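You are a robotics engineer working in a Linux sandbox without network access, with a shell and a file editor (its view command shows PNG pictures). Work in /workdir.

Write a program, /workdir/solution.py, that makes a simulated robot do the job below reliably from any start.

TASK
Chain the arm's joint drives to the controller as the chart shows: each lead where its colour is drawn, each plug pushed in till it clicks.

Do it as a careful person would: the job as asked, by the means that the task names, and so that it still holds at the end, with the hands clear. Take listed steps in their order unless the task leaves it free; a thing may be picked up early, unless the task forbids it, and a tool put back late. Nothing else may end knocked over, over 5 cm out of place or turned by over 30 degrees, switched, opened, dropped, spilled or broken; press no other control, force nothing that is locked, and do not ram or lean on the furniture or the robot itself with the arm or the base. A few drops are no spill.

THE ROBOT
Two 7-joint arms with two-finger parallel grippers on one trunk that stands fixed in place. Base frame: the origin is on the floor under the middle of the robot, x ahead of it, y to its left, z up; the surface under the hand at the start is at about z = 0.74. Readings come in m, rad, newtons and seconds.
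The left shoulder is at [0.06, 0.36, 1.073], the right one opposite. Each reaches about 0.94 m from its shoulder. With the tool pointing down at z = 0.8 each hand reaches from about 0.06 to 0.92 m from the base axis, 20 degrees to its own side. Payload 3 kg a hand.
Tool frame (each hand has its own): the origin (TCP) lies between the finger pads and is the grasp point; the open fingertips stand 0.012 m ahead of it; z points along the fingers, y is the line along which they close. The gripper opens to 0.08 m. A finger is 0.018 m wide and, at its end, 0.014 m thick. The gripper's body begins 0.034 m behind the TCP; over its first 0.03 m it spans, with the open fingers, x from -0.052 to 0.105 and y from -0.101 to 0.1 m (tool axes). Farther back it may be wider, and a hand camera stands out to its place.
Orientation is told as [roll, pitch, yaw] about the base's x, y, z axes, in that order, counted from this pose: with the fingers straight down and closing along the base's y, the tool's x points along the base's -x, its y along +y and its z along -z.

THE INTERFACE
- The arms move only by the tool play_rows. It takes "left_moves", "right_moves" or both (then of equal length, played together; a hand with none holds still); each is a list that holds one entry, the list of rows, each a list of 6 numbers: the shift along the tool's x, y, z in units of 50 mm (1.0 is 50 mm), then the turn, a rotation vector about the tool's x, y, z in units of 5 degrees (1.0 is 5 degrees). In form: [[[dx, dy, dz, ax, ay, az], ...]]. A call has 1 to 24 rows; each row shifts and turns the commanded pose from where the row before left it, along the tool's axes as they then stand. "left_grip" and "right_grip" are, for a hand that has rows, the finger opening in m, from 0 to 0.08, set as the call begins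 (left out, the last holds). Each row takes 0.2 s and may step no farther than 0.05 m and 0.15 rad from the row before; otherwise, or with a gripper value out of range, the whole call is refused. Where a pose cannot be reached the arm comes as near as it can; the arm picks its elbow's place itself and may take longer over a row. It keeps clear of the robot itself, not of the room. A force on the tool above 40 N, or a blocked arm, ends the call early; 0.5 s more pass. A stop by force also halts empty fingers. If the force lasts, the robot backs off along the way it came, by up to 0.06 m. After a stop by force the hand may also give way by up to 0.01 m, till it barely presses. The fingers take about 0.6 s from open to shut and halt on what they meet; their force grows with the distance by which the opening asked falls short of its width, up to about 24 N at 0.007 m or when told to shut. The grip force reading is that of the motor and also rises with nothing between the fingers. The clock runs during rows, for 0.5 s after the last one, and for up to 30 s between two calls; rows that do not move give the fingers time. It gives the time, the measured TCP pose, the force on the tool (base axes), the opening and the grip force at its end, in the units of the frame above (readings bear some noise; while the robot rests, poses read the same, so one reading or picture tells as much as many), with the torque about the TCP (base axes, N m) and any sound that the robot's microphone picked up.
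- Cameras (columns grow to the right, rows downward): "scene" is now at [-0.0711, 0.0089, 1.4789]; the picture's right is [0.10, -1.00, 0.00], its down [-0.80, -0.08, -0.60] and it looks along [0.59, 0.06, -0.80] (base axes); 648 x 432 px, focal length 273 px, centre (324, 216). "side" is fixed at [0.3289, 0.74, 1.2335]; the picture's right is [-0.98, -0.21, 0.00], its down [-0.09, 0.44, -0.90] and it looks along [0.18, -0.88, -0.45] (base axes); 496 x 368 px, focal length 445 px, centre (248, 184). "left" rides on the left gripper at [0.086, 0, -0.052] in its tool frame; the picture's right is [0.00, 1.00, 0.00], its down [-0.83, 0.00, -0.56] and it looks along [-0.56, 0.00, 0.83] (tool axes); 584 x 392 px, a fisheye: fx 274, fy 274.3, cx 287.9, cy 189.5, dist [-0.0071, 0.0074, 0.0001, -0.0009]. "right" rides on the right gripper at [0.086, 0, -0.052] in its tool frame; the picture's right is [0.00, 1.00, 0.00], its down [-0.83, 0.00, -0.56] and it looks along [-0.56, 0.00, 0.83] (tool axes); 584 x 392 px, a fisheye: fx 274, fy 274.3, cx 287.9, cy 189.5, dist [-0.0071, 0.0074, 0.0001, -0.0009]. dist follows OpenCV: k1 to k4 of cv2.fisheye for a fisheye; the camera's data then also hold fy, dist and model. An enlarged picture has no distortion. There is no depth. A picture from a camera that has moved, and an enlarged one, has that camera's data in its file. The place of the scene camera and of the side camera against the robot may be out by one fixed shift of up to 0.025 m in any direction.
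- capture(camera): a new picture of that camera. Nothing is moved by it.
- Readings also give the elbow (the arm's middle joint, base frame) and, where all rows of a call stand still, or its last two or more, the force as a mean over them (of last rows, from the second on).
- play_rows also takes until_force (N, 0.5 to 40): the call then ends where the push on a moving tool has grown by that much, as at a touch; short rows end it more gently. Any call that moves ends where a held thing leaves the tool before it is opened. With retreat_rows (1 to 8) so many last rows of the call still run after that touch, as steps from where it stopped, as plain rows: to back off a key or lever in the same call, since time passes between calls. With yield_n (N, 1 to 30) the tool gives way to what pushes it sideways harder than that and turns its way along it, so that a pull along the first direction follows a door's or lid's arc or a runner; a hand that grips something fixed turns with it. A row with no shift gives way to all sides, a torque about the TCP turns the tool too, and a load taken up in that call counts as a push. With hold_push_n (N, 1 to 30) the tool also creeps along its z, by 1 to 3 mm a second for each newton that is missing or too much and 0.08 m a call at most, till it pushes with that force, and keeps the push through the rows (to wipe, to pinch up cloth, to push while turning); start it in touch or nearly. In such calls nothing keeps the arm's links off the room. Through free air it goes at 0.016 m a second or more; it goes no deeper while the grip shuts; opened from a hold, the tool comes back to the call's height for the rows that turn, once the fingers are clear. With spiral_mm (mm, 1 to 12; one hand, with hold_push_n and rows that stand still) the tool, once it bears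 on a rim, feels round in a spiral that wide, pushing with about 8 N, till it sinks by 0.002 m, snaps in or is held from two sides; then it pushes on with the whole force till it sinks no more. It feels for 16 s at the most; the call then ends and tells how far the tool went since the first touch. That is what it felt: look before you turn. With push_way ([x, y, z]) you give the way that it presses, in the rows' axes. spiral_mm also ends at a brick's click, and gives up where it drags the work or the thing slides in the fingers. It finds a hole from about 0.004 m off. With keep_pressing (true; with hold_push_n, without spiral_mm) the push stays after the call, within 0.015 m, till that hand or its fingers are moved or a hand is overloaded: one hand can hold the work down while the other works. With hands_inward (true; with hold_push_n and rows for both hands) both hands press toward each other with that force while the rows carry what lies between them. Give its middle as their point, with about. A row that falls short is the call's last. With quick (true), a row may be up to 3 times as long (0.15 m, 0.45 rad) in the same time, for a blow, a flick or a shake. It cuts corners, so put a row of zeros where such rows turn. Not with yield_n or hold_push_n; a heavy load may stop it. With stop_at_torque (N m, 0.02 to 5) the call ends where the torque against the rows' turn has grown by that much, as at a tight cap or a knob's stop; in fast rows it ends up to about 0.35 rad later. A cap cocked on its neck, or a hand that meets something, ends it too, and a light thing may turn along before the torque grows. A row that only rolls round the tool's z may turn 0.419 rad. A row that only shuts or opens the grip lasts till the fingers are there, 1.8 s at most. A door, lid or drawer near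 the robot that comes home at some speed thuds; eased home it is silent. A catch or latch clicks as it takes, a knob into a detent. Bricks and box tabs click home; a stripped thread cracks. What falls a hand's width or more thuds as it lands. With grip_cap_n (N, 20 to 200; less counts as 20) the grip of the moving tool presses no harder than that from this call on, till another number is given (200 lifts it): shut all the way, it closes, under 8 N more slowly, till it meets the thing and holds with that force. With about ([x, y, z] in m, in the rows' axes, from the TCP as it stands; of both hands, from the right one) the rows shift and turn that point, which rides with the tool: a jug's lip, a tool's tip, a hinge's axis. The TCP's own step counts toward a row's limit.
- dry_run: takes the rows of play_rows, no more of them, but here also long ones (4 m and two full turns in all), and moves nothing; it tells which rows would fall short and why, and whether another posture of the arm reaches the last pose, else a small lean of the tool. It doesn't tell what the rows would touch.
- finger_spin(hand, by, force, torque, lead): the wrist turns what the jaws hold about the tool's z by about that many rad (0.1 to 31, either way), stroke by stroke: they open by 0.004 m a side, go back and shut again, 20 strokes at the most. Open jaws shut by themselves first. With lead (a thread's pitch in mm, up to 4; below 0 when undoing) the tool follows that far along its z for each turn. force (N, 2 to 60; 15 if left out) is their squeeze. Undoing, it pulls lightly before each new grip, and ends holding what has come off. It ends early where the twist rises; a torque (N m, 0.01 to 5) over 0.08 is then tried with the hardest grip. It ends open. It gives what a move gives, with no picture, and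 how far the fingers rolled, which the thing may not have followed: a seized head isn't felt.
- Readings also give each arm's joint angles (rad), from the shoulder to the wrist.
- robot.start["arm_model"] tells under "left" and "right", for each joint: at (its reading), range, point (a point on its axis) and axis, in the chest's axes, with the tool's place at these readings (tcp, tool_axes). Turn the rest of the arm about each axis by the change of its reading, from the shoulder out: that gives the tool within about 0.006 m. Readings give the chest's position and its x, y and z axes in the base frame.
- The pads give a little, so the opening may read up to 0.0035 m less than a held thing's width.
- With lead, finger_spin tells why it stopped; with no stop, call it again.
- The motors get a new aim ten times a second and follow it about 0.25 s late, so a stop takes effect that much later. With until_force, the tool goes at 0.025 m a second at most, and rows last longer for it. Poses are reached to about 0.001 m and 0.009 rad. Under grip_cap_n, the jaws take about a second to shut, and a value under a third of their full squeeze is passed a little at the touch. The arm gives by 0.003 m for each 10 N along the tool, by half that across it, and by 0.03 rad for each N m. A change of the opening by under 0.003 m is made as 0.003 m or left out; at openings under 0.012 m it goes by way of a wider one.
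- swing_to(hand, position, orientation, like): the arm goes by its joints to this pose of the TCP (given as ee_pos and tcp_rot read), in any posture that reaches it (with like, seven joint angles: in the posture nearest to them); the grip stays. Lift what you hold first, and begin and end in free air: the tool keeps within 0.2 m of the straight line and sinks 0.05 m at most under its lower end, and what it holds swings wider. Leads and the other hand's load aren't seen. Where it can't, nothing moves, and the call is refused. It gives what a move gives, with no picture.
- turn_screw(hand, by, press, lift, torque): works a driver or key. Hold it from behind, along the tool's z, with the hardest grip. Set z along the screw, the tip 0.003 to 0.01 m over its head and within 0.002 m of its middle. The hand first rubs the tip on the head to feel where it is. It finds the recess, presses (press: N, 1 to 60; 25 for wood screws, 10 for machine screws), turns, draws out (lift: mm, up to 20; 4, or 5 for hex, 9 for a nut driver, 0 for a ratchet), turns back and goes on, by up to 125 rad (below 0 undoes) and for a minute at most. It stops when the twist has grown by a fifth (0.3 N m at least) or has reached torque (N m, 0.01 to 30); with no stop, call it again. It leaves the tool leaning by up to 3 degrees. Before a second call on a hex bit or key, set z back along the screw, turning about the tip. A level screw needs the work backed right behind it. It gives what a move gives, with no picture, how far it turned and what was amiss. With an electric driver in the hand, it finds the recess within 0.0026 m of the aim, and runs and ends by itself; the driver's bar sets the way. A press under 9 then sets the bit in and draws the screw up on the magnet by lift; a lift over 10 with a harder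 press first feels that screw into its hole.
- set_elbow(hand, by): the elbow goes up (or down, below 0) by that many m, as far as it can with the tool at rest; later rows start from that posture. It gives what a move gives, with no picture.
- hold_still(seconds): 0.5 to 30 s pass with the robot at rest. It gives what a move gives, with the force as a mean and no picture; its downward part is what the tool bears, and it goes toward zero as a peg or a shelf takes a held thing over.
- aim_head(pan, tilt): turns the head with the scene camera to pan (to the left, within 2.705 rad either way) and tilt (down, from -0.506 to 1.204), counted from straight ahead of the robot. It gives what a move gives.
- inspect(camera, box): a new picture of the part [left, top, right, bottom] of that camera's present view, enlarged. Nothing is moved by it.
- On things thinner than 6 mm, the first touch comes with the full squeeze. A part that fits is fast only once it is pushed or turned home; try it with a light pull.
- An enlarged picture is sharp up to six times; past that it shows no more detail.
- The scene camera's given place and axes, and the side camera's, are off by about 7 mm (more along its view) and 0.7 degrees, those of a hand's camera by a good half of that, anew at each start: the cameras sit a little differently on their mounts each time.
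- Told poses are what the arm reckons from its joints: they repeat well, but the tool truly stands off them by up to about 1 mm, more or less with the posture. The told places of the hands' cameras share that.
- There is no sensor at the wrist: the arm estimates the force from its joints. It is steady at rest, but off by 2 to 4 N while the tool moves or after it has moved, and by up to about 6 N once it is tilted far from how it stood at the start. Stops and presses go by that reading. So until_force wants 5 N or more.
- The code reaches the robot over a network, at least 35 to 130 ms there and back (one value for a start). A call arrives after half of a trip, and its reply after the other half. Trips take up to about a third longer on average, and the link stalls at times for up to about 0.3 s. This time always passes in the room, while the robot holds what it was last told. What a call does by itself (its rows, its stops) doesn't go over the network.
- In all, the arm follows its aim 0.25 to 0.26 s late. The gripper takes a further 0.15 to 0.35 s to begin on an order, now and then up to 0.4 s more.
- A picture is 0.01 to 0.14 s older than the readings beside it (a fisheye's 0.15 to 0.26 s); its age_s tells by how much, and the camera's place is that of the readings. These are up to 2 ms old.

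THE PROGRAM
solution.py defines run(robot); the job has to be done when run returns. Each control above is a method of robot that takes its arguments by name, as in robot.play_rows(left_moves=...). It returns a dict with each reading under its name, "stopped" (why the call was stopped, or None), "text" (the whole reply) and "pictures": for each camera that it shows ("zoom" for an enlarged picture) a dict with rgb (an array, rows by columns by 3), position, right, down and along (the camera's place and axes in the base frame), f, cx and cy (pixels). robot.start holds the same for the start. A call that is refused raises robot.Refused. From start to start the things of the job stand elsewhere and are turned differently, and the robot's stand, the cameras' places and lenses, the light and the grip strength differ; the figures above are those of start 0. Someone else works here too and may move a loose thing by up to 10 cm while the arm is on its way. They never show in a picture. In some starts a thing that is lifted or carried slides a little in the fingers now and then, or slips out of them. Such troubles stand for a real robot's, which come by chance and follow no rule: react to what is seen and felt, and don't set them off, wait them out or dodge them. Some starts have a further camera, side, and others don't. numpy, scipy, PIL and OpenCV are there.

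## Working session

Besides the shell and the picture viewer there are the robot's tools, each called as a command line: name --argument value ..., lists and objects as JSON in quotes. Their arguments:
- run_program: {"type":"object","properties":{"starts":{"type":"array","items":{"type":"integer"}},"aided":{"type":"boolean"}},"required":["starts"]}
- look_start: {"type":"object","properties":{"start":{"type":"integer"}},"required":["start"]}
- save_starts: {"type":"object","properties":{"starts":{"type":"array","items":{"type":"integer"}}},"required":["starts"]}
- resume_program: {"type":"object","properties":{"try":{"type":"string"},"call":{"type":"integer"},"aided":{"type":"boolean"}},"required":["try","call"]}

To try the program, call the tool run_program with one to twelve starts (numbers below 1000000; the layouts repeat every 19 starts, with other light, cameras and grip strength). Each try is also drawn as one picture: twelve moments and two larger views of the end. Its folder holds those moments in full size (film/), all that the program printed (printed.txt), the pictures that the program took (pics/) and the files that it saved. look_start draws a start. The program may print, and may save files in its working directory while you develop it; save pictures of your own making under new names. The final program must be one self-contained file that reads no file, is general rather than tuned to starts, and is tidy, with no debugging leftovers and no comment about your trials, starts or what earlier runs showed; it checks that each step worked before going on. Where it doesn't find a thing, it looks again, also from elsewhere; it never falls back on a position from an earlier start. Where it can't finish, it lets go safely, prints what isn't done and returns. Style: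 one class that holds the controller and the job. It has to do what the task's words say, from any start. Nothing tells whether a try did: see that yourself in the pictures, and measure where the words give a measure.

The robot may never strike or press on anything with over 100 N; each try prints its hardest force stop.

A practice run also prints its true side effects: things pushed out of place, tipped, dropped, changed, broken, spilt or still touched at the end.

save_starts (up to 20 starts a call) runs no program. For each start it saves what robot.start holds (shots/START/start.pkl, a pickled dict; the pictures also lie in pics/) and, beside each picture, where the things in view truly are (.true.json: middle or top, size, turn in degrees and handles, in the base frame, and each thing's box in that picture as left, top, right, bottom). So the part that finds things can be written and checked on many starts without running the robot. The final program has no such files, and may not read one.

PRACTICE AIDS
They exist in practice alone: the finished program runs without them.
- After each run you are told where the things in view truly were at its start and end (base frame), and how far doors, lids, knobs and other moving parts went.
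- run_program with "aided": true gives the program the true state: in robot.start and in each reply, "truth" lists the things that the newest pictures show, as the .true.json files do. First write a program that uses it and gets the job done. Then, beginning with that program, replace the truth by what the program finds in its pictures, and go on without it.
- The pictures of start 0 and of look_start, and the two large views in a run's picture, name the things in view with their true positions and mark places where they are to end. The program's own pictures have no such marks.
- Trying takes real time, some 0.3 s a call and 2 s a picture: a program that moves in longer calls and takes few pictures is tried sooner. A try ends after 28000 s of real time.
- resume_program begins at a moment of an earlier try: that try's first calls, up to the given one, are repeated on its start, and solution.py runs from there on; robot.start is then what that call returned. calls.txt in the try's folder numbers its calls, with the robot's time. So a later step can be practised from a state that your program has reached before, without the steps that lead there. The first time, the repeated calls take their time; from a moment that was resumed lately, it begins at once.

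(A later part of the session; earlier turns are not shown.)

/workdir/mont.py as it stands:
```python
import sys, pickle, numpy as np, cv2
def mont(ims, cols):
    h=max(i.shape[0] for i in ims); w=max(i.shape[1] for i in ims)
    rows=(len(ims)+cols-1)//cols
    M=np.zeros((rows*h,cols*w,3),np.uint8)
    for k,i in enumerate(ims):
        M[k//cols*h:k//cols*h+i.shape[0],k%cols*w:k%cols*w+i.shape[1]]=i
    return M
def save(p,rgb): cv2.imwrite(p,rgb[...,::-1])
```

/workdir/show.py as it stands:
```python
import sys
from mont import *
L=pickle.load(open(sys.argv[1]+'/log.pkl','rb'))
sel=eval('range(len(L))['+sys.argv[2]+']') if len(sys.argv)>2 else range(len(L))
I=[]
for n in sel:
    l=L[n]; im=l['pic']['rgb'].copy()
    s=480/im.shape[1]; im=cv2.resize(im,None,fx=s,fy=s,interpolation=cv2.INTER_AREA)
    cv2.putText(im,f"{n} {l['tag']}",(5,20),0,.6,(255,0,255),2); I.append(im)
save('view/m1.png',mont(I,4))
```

run_program --starts '[0]' --aided true

```text
start 0: the program ran to its end; ended at 278 s after 166 calls; force stops 1, the hardest at 213 N; side effects: none; picture: runs/010_start0/film.png
truly, at the start (base frame, m): network lead middle [0.438, -0.098, 0.743]; network plug middle [0.541, -0.075, 0.747], turned -101.0 degrees; network plug middle [0.524, -0.158, 0.747], turned -101.0 degrees; network lead middle [0.373, 0.232, 0.743]; network plug middle [0.478, 0.22, 0.747], turned -120.0 degrees; network plug middle [0.436, 0.147, 0.747], turned -120.0 degrees; network lead middle [0.397, -0.277, 0.743]; network plug middle [0.497, -0.242, 0.747], turned -95.0 degrees; network plug middle [0.49, -0.326, 0.747], turned -95.0 degrees; network lead middle [0.457, 0.094, 0.743]; network plug middle [0.551, 0.153, 0.747], turned -91.0 degrees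; network plug middle [0.55, 0.069, 0.747], turned -90.0 degrees; wiring chart middle [0.848, 0.098, 0.873], turned -86.0 degrees
truly, at the end (base frame, m): network lead middle [0.502, 0.19, 0.758]; network plug middle [0.596, 0.238, 0.774], turned -90.0 degrees; network plug middle [0.596, 0.137, 0.775], turned -89.0 degrees; network lead middle [0.457, 0.017, 0.753]; network plug middle [0.447, 0.142, 0.749], turned -29.0 degrees; network plug middle [0.596, -0.008, 0.774], turned -90.0 degrees; network lead middle [0.466, -0.088, 0.752]; network plug middle [0.596, -0.052, 0.774], turned -90.0 degrees; network plug middle [0.471, -0.219, 0.747], turned -156.0 degrees; network lead middle [0.504, -0.265, 0.76]; network plug middle [0.596, -0.197, 0.774], turned -90.0 degrees; network plug middle [0.596, -0.298, 0.774], turned -90.0 degrees
STOP stopped in row 4 (left hand): the force on the tool changed by as much as was asked; the commanded pose now lies on the row's line, as far along as the tool got
STOP stopped in row 4 (right hand): the force on the tool passed its limit at 213 N (the readings are from after the stop); the commanded pose is now the measured one
```

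```bash
cd /workdir; grep -v -E "^(move|zoom|pick)" runs/010_start0/notes.txt; python3 show.py runs/010_start0
```

```text
grip 0.0163 [0.328, 0.414, 0.03, 2.62, 0.248, 0.028, -0.415] [0.2509, 0.2917, 1.3288]
shifted 541,-75,747 y-11 t90 h15|524,-158,747 y-11 t90 h15|513,420,747 y1 t90 h15|444,240,747 y-52 t90 h15|497,-242,747 y-5 t90 h15|490,-326,747 y-5 t90 h15|551,153,747 y0 t90 h15|550,69,747 y0 t90 h15
grip 0.0163 [0.435, 0.384, 0.007, 2.651, 0.927, 0.051, -1.396] [0.2371, 0.2772, 1.3351]
shifted 541,-75,747 y-11 t90 h15|524,-158,747 y-11 t90 h15|513,419,747 y2 t90 h15|513,334,747 y1 t90 h15|497,-242,747 y-5 t90 h15|490,-326,747 y-5 t90 h15|551,153,747 y0 t90 h15|550,69,747 y0 t90 h15
grip 0.0163 [1.115, 0.784, -0.401, 2.033, -0.463, 0.005, 1.147] [0.2111, 0.126, 1.243]
there 503,237,881 y0 t90 h15|438,37,751 y-80 t88 h23|513,419,747 y2 t90 h15|513,334,747 y1 t90 h15|497,-242,747 y-5 t90 h15|490,-326,747 y-5 t90 h15|551,153,747 y-2 t90 h15|550,69,747 y-4 t90 h15
insert snap [0.5837, 0.2376, 0.7833] [-8.41, -0.36, -0.45] [0.0076, -0.0003, 0.0006] stopped in row 6 (left hand): it sank and bears again, or is held from two sides; the commanded pose is now the measured one 67.8
done 596,238,774 y0 t90 h16|438,37,751 y-80 t87 h23|513,419,747 y2 t90 h15|513,334,747 y1 t90 h15|497,-242,747 y-5 t90 h15|490,-326,747 y-5 t90 h15|551,153,747 y-2 t90 h15|550,69,747 y-4 t90 h15
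grip 0.0163 [1.328, 0.59, -0.579, 2.349, 1.85, 0.543, -2.276] [0.16, 0.1439, 1.2971]
there 596,238,774 y0 t90 h16|504,136,811 y1 t88 h16|513,419,747 y2 t90 h15|513,334,747 y1 t90 h15|497,-242,747 y-5 t90 h15|490,-326,747 y-5 t90 h15|551,153,747 y-2 t90 h15|549,69,747 y-5 t90 h15
insert snap [0.5833, 0.1364, 0.7836] [-10.37, -0.15, -0.61] [0.0082, 0.0002, 0.0005] stopped in row 6 (left hand): it sank and bears again, or is held from two sides; the commanded pose is now the measured one 95.2
done 596,238,774 y0 t90 h16|596,137,775 y0 t88 h17|513,419,747 y2 t90 h15|513,334,747 y1 t90 h15|497,-242,747 y-5 t90 h15|490,-326,747 y-5 t90 h15|551,153,747 y-2 t90 h15|549,69,747 y-5 t90 h15
grip 0.0163 [-1.993, -0.78, 2.286, 2.658, -0.555, -0.562, 1.199] [0.2239, -0.1469, 1.2589]
there 596,238,774 y0 t90 h16|596,137,775 y0 t88 h17|513,419,747 y2 t90 h15|513,334,747 y1 t90 h15|503,-52,881 y0 t90 h15|444,-207,750 y-63 t90 h19|551,153,747 y-2 t90 h15|549,69,747 y-5 t90 h15
insert snap [0.5834, -0.0521, 0.7834] [-7.88, 2.08, 0.77] [0.0077, 0.0003, 0.0004] stopped in row 6 (right hand): it sank and bears again, or is held from two sides; the commanded pose is now the measured one 120.5
done 596,238,774 y0 t90 h16|596,137,775 y0 t88 h17|513,419,747 y2 t90 h15|513,334,747 y1 t90 h15|596,-52,774 y0 t90 h16|461,-202,747 y-66 t90 h15|551,153,747 y-2 t90 h15|549,69,747 y-5 t90 h15
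grip 0.0099 [-1.754, -0.567, 2.356, 2.546, -0.133, 0.3, 1.943] [0.157, -0.1549, 1.3081]
there 596,238,774 y0 t90 h16|596,137,775 y0 t88 h17|513,419,747 y2 t90 h15|513,334,747 y1 t90 h15|596,-52,774 y0 t90 h16|459,-204,747 y-68 t90 h15|551,153,747 y-2 t90 h15|549,69,747 y-5 t90 h15
insert None [0.5961, -0.1495, 0.7816] [-5.87, 2.58, -0.02] [0.0059, 0.0038, -0.001] stopped in row 6 (right hand): it sank and bears again, or is held from two sides; the commanded pose is now the measured one 154.5
done 596,238,774 y0 t90 h16|596,137,775 y0 t88 h17|513,419,747 y2 t90 h15|513,334,747 y1 t90 h15|596,-52,774 y0 t90 h16|459,-204,747 y-68 t90 h15|551,153,747 y-2 t90 h15|549,69,747 y-5 t90 h15
grip 0.0163 [-1.854, -0.84, 2.623, 1.997, -0.073, 0.141, 1.127] [0.1782, -0.0999, 1.2309]
there 596,238,774 y0 t90 h16|596,137,775 y0 t88 h17|513,419,747 y2 t90 h15|513,334,747 y1 t90 h15|596,-52,774 y0 t90 h16|471,-219,747 y-66 t90 h15|400,-159,751 y68 t90 h22|505,-298,882 y0 t90 h16
insert snap [0.5834, -0.2981, 0.7845] [-8.74, 2.63, 0.77] [0.0084, -0.0001, 0.0008] stopped in row 6 (right hand): it sank and bears again, or is held from two sides; the commanded pose is now the measured one 184.6
done 596,238,774 y0 t90 h16|596,137,775 y0 t88 h17|513,419,747 y2 t90 h15|513,334,747 y1 t90 h15|596,-52,774 y0 t90 h16|471,-219,747 y-66 t90 h15|414,-161,747 y80 t90 h15|596,-298,774 y0 t89 h17
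grip 0.0163 [-2.758, -0.606, 2.852, 2.531, -1.37, -0.578, 0.143] [0.296, -0.29, 1.288]
there 596,238,774 y0 t90 h16|596,137,775 y0 t88 h17|513,419,747 y2 t90 h15|513,334,747 y1 t90 h15|596,-52,774 y0 t90 h16|471,-219,747 y-66 t90 h15|504,-198,809 y0 t91 h16|596,-298,774 y0 t89 h16
insert snap [0.5835, -0.197, 0.7841] [-8.57, 1.77, 1.46] [0.0118, 0.0016, 0.0012] stopped in row 6 (right hand): it sank and bears again, or is held from two sides; the commanded pose is now the measured one 208.4
done 596,238,774 y0 t90 h16|596,137,775 y0 t88 h17|513,419,747 y2 t90 h15|513,334,747 y1 t90 h15|596,-52,774 y0 t90 h16|471,-219,747 y-66 t90 h15|596,-197,774 y0 t91 h17|596,-298,774 y0 t89 h16
grip 0.0163 [0.784, 0.576, -0.531, 2.368, 2.562, 0.192, -2.138] [0.254, 0.2259, 1.2991]
there 596,238,774 y0 t90 h16|596,137,775 y1 t88 h17|435,147,750 y66 t90 h19|504,-10,882 y0 t90 h15|596,-52,774 y0 t90 h16|471,-219,747 y-66 t90 h15|596,-197,774 y0 t91 h17|596,-298,774 y0 t89 h16
insert snap [0.5829, -0.0084, 0.7837] [-11.57, -0.16, -0.29] [0.0087, -0.0004, 0.0008] stopped in row 6 (left hand): it sank and bears again, or is held from two sides; the commanded pose is now the measured one 235.6
done 596,238,774 y0 t90 h16|596,137,775 y1 t89 h17|447,142,749 y61 t91 h18|596,-8,774 y0 t90 h16|596,-52,774 y0 t90 h16|471,-219,747 y-66 t90 h15|596,-197,774 y0 t91 h17|596,-298,774 y0 t89 h16
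grip 0.0 [1.136, 0.763, -0.417, 1.951, 2.876, -0.574, -1.124] [0.205, 0.127, 1.2488]
there 596,238,774 y0 t90 h16|596,137,775 y1 t89 h17|447,142,749 y61 t91 h18|596,-8,774 y0 t90 h16|596,-52,774 y0 t90 h16|471,-219,747 y-66 t90 h15|596,-197,774 y0 t91 h17|596,-298,774 y0 t89 h16
insert None [0.5957, 0.0898, 0.7854] [-8.47, -1.5, -0.97] [0.0054, -0.002, 0.0018] stopped in row 6 (left hand): it sank and bears again, or is held from two sides; the commanded pose is now the measured one 272.1
done 596,238,774 y0 t90 h16|596,137,775 y1 t89 h17|447,142,749 y61 t91 h18|596,-8,774 y0 t90 h16|596,-52,774 y0 t90 h16|471,-219,747 y-66 t90 h15|596,-197,774 y0 t91 h17|596,-298,774 y0 t89 h16
```

View /workdir/view/m1.png

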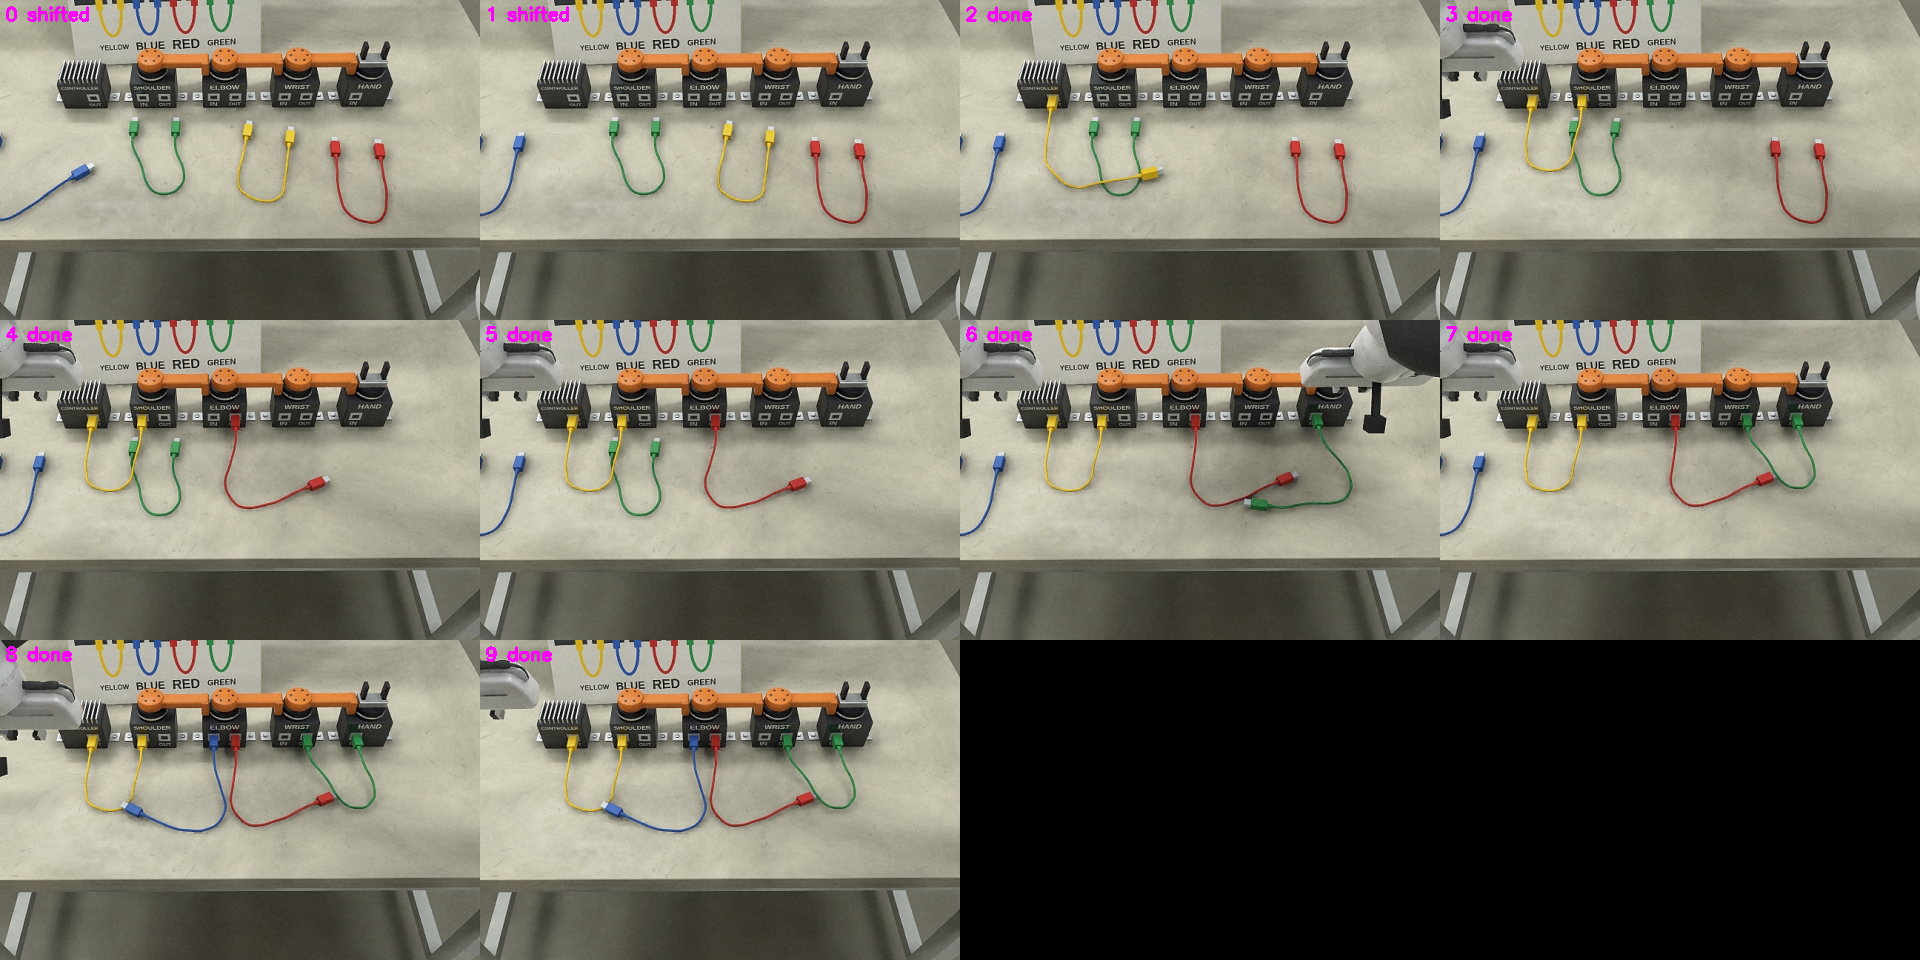

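```bash
cd /workdir; ls; cat lib0.py; cat exp1.py; cat kin.py
```

```text
ba0.py
ba1.pkl
ba1.py
exp1.py
kin.py
lib0.py
mont.py
ov.py
pics
rail0.py
runs
shots
show.py
solution.py
start0
view
import numpy as np, json, time, pickle
from scipy.spatial.transform import Rotation as Rot
R0=np.diag([-1.,1,-1])
def rot(rpy): return Rot.from_euler("xyz",rpy).as_matrix()@R0
def ori(yaw=0,tilt=0,roll=0,flip=False):
    # tilt>0: fingers lean forward
    R=Rot.from_euler("z",yaw,degrees=True).as_matrix()@Rot.from_euler("x",roll,degrees=True).as_matrix()@Rot.from_euler("y",-tilt,degrees=True).as_matrix()
    if flip: R=R@Rot.from_euler("z",180,degrees=True).as_matrix()
    return R@R0
class B:
    def __init__(s,robot):
        s.robot=robot; s.r=robot.start; s.log=[]
    def pose(s,h): return np.array(s.r[h+"_ee_pos"]),rot(s.r[h+"_tcp_rot"])
    def rows(s,p0,R0_,p1,R1,step=0.04,turn=0.13):
        rv=Rot.from_matrix(R0_.T@R1).as_rotvec()
        n=max(1,int(np.ceil(max(np.linalg.norm(p1-p0)/step,np.linalg.norm(rv)/turn))))
        out=[];R=R0_
        for i in range(n):
            out.append(list(R.T@(p1-p0)/n/0.05)+list(rv/n/np.radians(5)))
            R=R@Rot.from_rotvec(rv/n).as_matrix()
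        return [[float(v) for v in r] for r in out]
    def move(s,h,p,R=None,grip=None,step=0.04,turn=0.13,**kw):
        p0,Rc=s.pose(h)
        if R is None: R=Rc
        rows=s.rows(p0,Rc,np.array(p,float),R,step,turn)
        while rows:
            a={h+"_moves":[rows[:24]]}; rows=rows[24:]
            if grip is not None: a[h+"_grip"]=grip
            t=time.time()
            s.r=s.robot.play_rows(**a,**kw)
            if s.r["stopped"]: print("STOP",s.r["stopped"]); break
        p1,R1=s.pose(h)
        note("move",h,np.round(p,4),"err",np.round((p1-p)*1000,1),np.round(np.degrees(Rot.from_matrix(R1@R.T).as_rotvec()),2),"F",s.r[h+"_wrist_force"],"w",s.r[h+"_grip_width"],"t",s.r["clock"],"real %.1f"%(time.time()-t))
        return s.r
    def zoom(s,cam,box,tag=""):
        t=time.time()
        r=s.robot.inspect(camera=cam,box=[int(b) for b in box])
        z=r["pictures"]["zoom"]
        s.log.append(dict(tag=tag,cam=cam,box=box,pic=z,read={k:v for k,v in s.r.items() if k not in("pictures",)}))
        note("zoom",tag,cam,box,z["rgb"].shape,z["f"],z["cx"],z["cy"],"real %.1f"%(time.time()-t))
        return z
    def dump(s): pickle.dump(s.log,open("log.pkl","wb"))
def note(*a):
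    with open("notes.txt","a") as f: print(*a,file=f)
def axes(p): return np.array([p['right'],p['down'],p['along']]).T
def boxfor(b,h,X,half):
    P,R=b.pose(h); C=P+R@[0.086,0,-0.052]; A=R@np.array([[0,1,0],[-.827,0,-.562],[-.562,0,.827]]).T
    c=(np.array(X)-C)@A; th=np.arctan2(np.hypot(c[0],c[1]),c[2]); u=c[:2]/np.hypot(c[0],c[1])*th*274+[287.9,189.5]
    u=np.clip(u,[half,half],[584-half,392-half])
    return [u[0]-half,u[1]-half,u[0]+half,u[1]+half]
def run(robot):
    b=B(robot); T=26
    H=HEIGHT
    SY=np.array([237.3,136.3,92.2,-8.7,-52.7,-153.6,-197.6,-298.7])/1e3; FX=.6107
    def park(h): b.move(h,[0.33,0.58*(1 if h=="left" else -1),1.08],ori())
    def plugs(tag,pic=False):
        r=robot.capture(camera="scene")
        P=[t for t in r["truth"] if t["name"]=="network plug"]
        note(tag,"|".join("%d,%d,%d y%d t%d h%d"%(*(np.array(t["centre"])*1000),t["yaw"]+90,t["tilt"],round(1000*np.diff(t["foot_top_z"])[0])) for t in P))
        if pic: b.zoom("scene",[200,150,480,310],tag)
        return P
    def pick(h,i,T):
        t=plugs("pick")[i]; c=np.array(t["centre"]); yaw=t["yaw"]+90
        d=np.array([np.cos(np.radians(yaw)),np.sin(np.radians(yaw)),0])
        g=c-0.013*d; g[2]=.7565
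        b.move(h,g+[0,0,.15],ori(yaw,T),grip=0.034)
        b.move(h,g+[0,0,.02],ori(yaw,T))
        b.move(h,g,ori(yaw,T),step=.005,until_force=6)
        b.move(h,g,ori(yaw,T),grip=0.0)
        note("grip",b.r[h+"_grip_width"],b.r[h+"_joint angles"],b.r[h+"_elbow"])
        b.move(h,g+[0,0,.04],step=.015)
        return g
    def insert(h,i,k,H):
        g=pick(h,i,T)
        x=FX-.12
        b.move(h,[min(x,g[0]),g[1]+np.clip(SY[k]-g[1],-.05,.05),.74+H],ori(0,T),step=.015)
        b.move(h,[x,SY[k],.74+H],ori(0,T),step=.015)
        plugs("there")
        b.move(h,[FX-.027-.012-.02,SY[k],.783+.01],step=.015)
        b.move(h,[FX-.027-.012-.004,SY[k],.783],step=.015)
        R=b.pose(h)[1]
        r=b.r=robot.play_rows(**{h+"_moves":[[[0]*6]*6]},hold_push_n=25,spiral_mm=5,push_way=list(R.T@[1,0,0]))
        note("insert",r.get("heard"),r[h+"_ee_pos"],r[h+"_mean force"],r.get("the %s tool went since the first touch"%h),r["stopped"],r["clock"])
        b.move(h,b.pose(h)[0],grip=0.03)
        b.move(h,b.pose(h)[0]+[-.02,0,.12]); park(h); plugs("done",True)
    def shift(h,i,x,y):
        g=pick(h,i,5)
        b.move(h,[x,y,.80],ori(0,5),step=.015)
        b.move(h,[x,y,.7575],step=.01); b.move(h,b.pose(h)[0],grip=0.034)
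        b.move(h,[x,y,.9]); park(h); plugs("shifted",True)
    park("left"); park("right"); robot.aim_head(pan=0,tilt=.9)
    shift("left",2,.5,.42); shift("left",3,.5,.335)
    insert("left",0,0,H); insert("left",1,1,.08)
    insert("right",4,4,H); insert("right",5,5,.08)
    insert("right",7,7,H); insert("right",6,6,.08)
    insert("left",3,3,H); insert("left",2,2,.08)
    b.dump()
from lib0 import *
from scipy.optimize import least_squares
st=pickle.load(open('shots/0/start.pkl','rb'))
def fk(h,q):
    m=st['arm_model'][h]; R=np.eye(3); t=np.zeros(3); ax=[];pts=[]
    for a,p,d in zip(np.array(m['axis']),np.array(m['point']),q-np.array(m['at'])):
        a=a/np.linalg.norm(a)
        ax.append(R@a); pts.append(R@p+t)
        K=np.array([[0,-a[2],a[1]],[a[2],0,-a[0]],[-a[1],a[0],0]]); Q=np.eye(3)+np.sin(d)*K+(1-np.cos(d))*K@K
        t=t+R@(p-Q@p); R=R@Q
    return R@m['tcp']+t+[0,0,1.073],R@np.array(m['tool_axes']).T,np.array(ax),np.array(pts)+[0,0,1.073]
def ik(h,p,R,q):
    rg=np.array(st['arm_model'][h]['range']); q=np.array(q,float)
    for i in range(60):
        P,Q,ax,pts=fk(h,q)
        e=np.r_[p-P,.3*Rot.from_matrix(R@Q.T).as_rotvec()]
        J=np.r_[np.cross(ax,P-pts).T,.3*ax.T]
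        Ji=J.T@np.linalg.inv(J@J.T+1e-4*np.eye(6))
        push=np.exp(-(q-rg[:,0])/.25)-np.exp(-(rg[:,1]-q)/.25)
        dq=Ji@e+(np.eye(7)-Ji@J)@push*(.3 if i<50 else 0)
        q=np.clip(q+dq/max(1,np.abs(dq).max()/.3),rg[:,0],rg[:,1])
    return q,np.linalg.norm(e),np.minimum(q-rg[:,0],rg[:,1]-q).min(),pts[3]
if __name__=="__main__":
    np.set_printoptions(precision=2,suppress=True,linewidth=160)
    q0=st['arm_model']['left']['at']
    for yaw,z in ((0,.782),(-30,.757),(30,.757),(-70,.757),(70,.757)):
        print('yaw',yaw,'   y=',np.arange(.55,-.36,-.1))
        for x in (.35,.4,.45,.5,.6,.7):
            row=[]
            for y in np.arange(.55,-.36,-.1):
                best=-1
                for sd in ([0.6,.6,-.6,2.2,-1,0,1],[-.6,.6,.6,2.2,1,0,-1],q0):
                    q,e,m,el=ik('left',np.array([x,y,z]),ori(yaw,25),sd)
                    if e<.002 and m>best: best=m;bq=q;bel=el
                row.append('  --      ' if best<0 else '%.2f/%.2f '%(best,bel[2]))
            print(x,*row)
```

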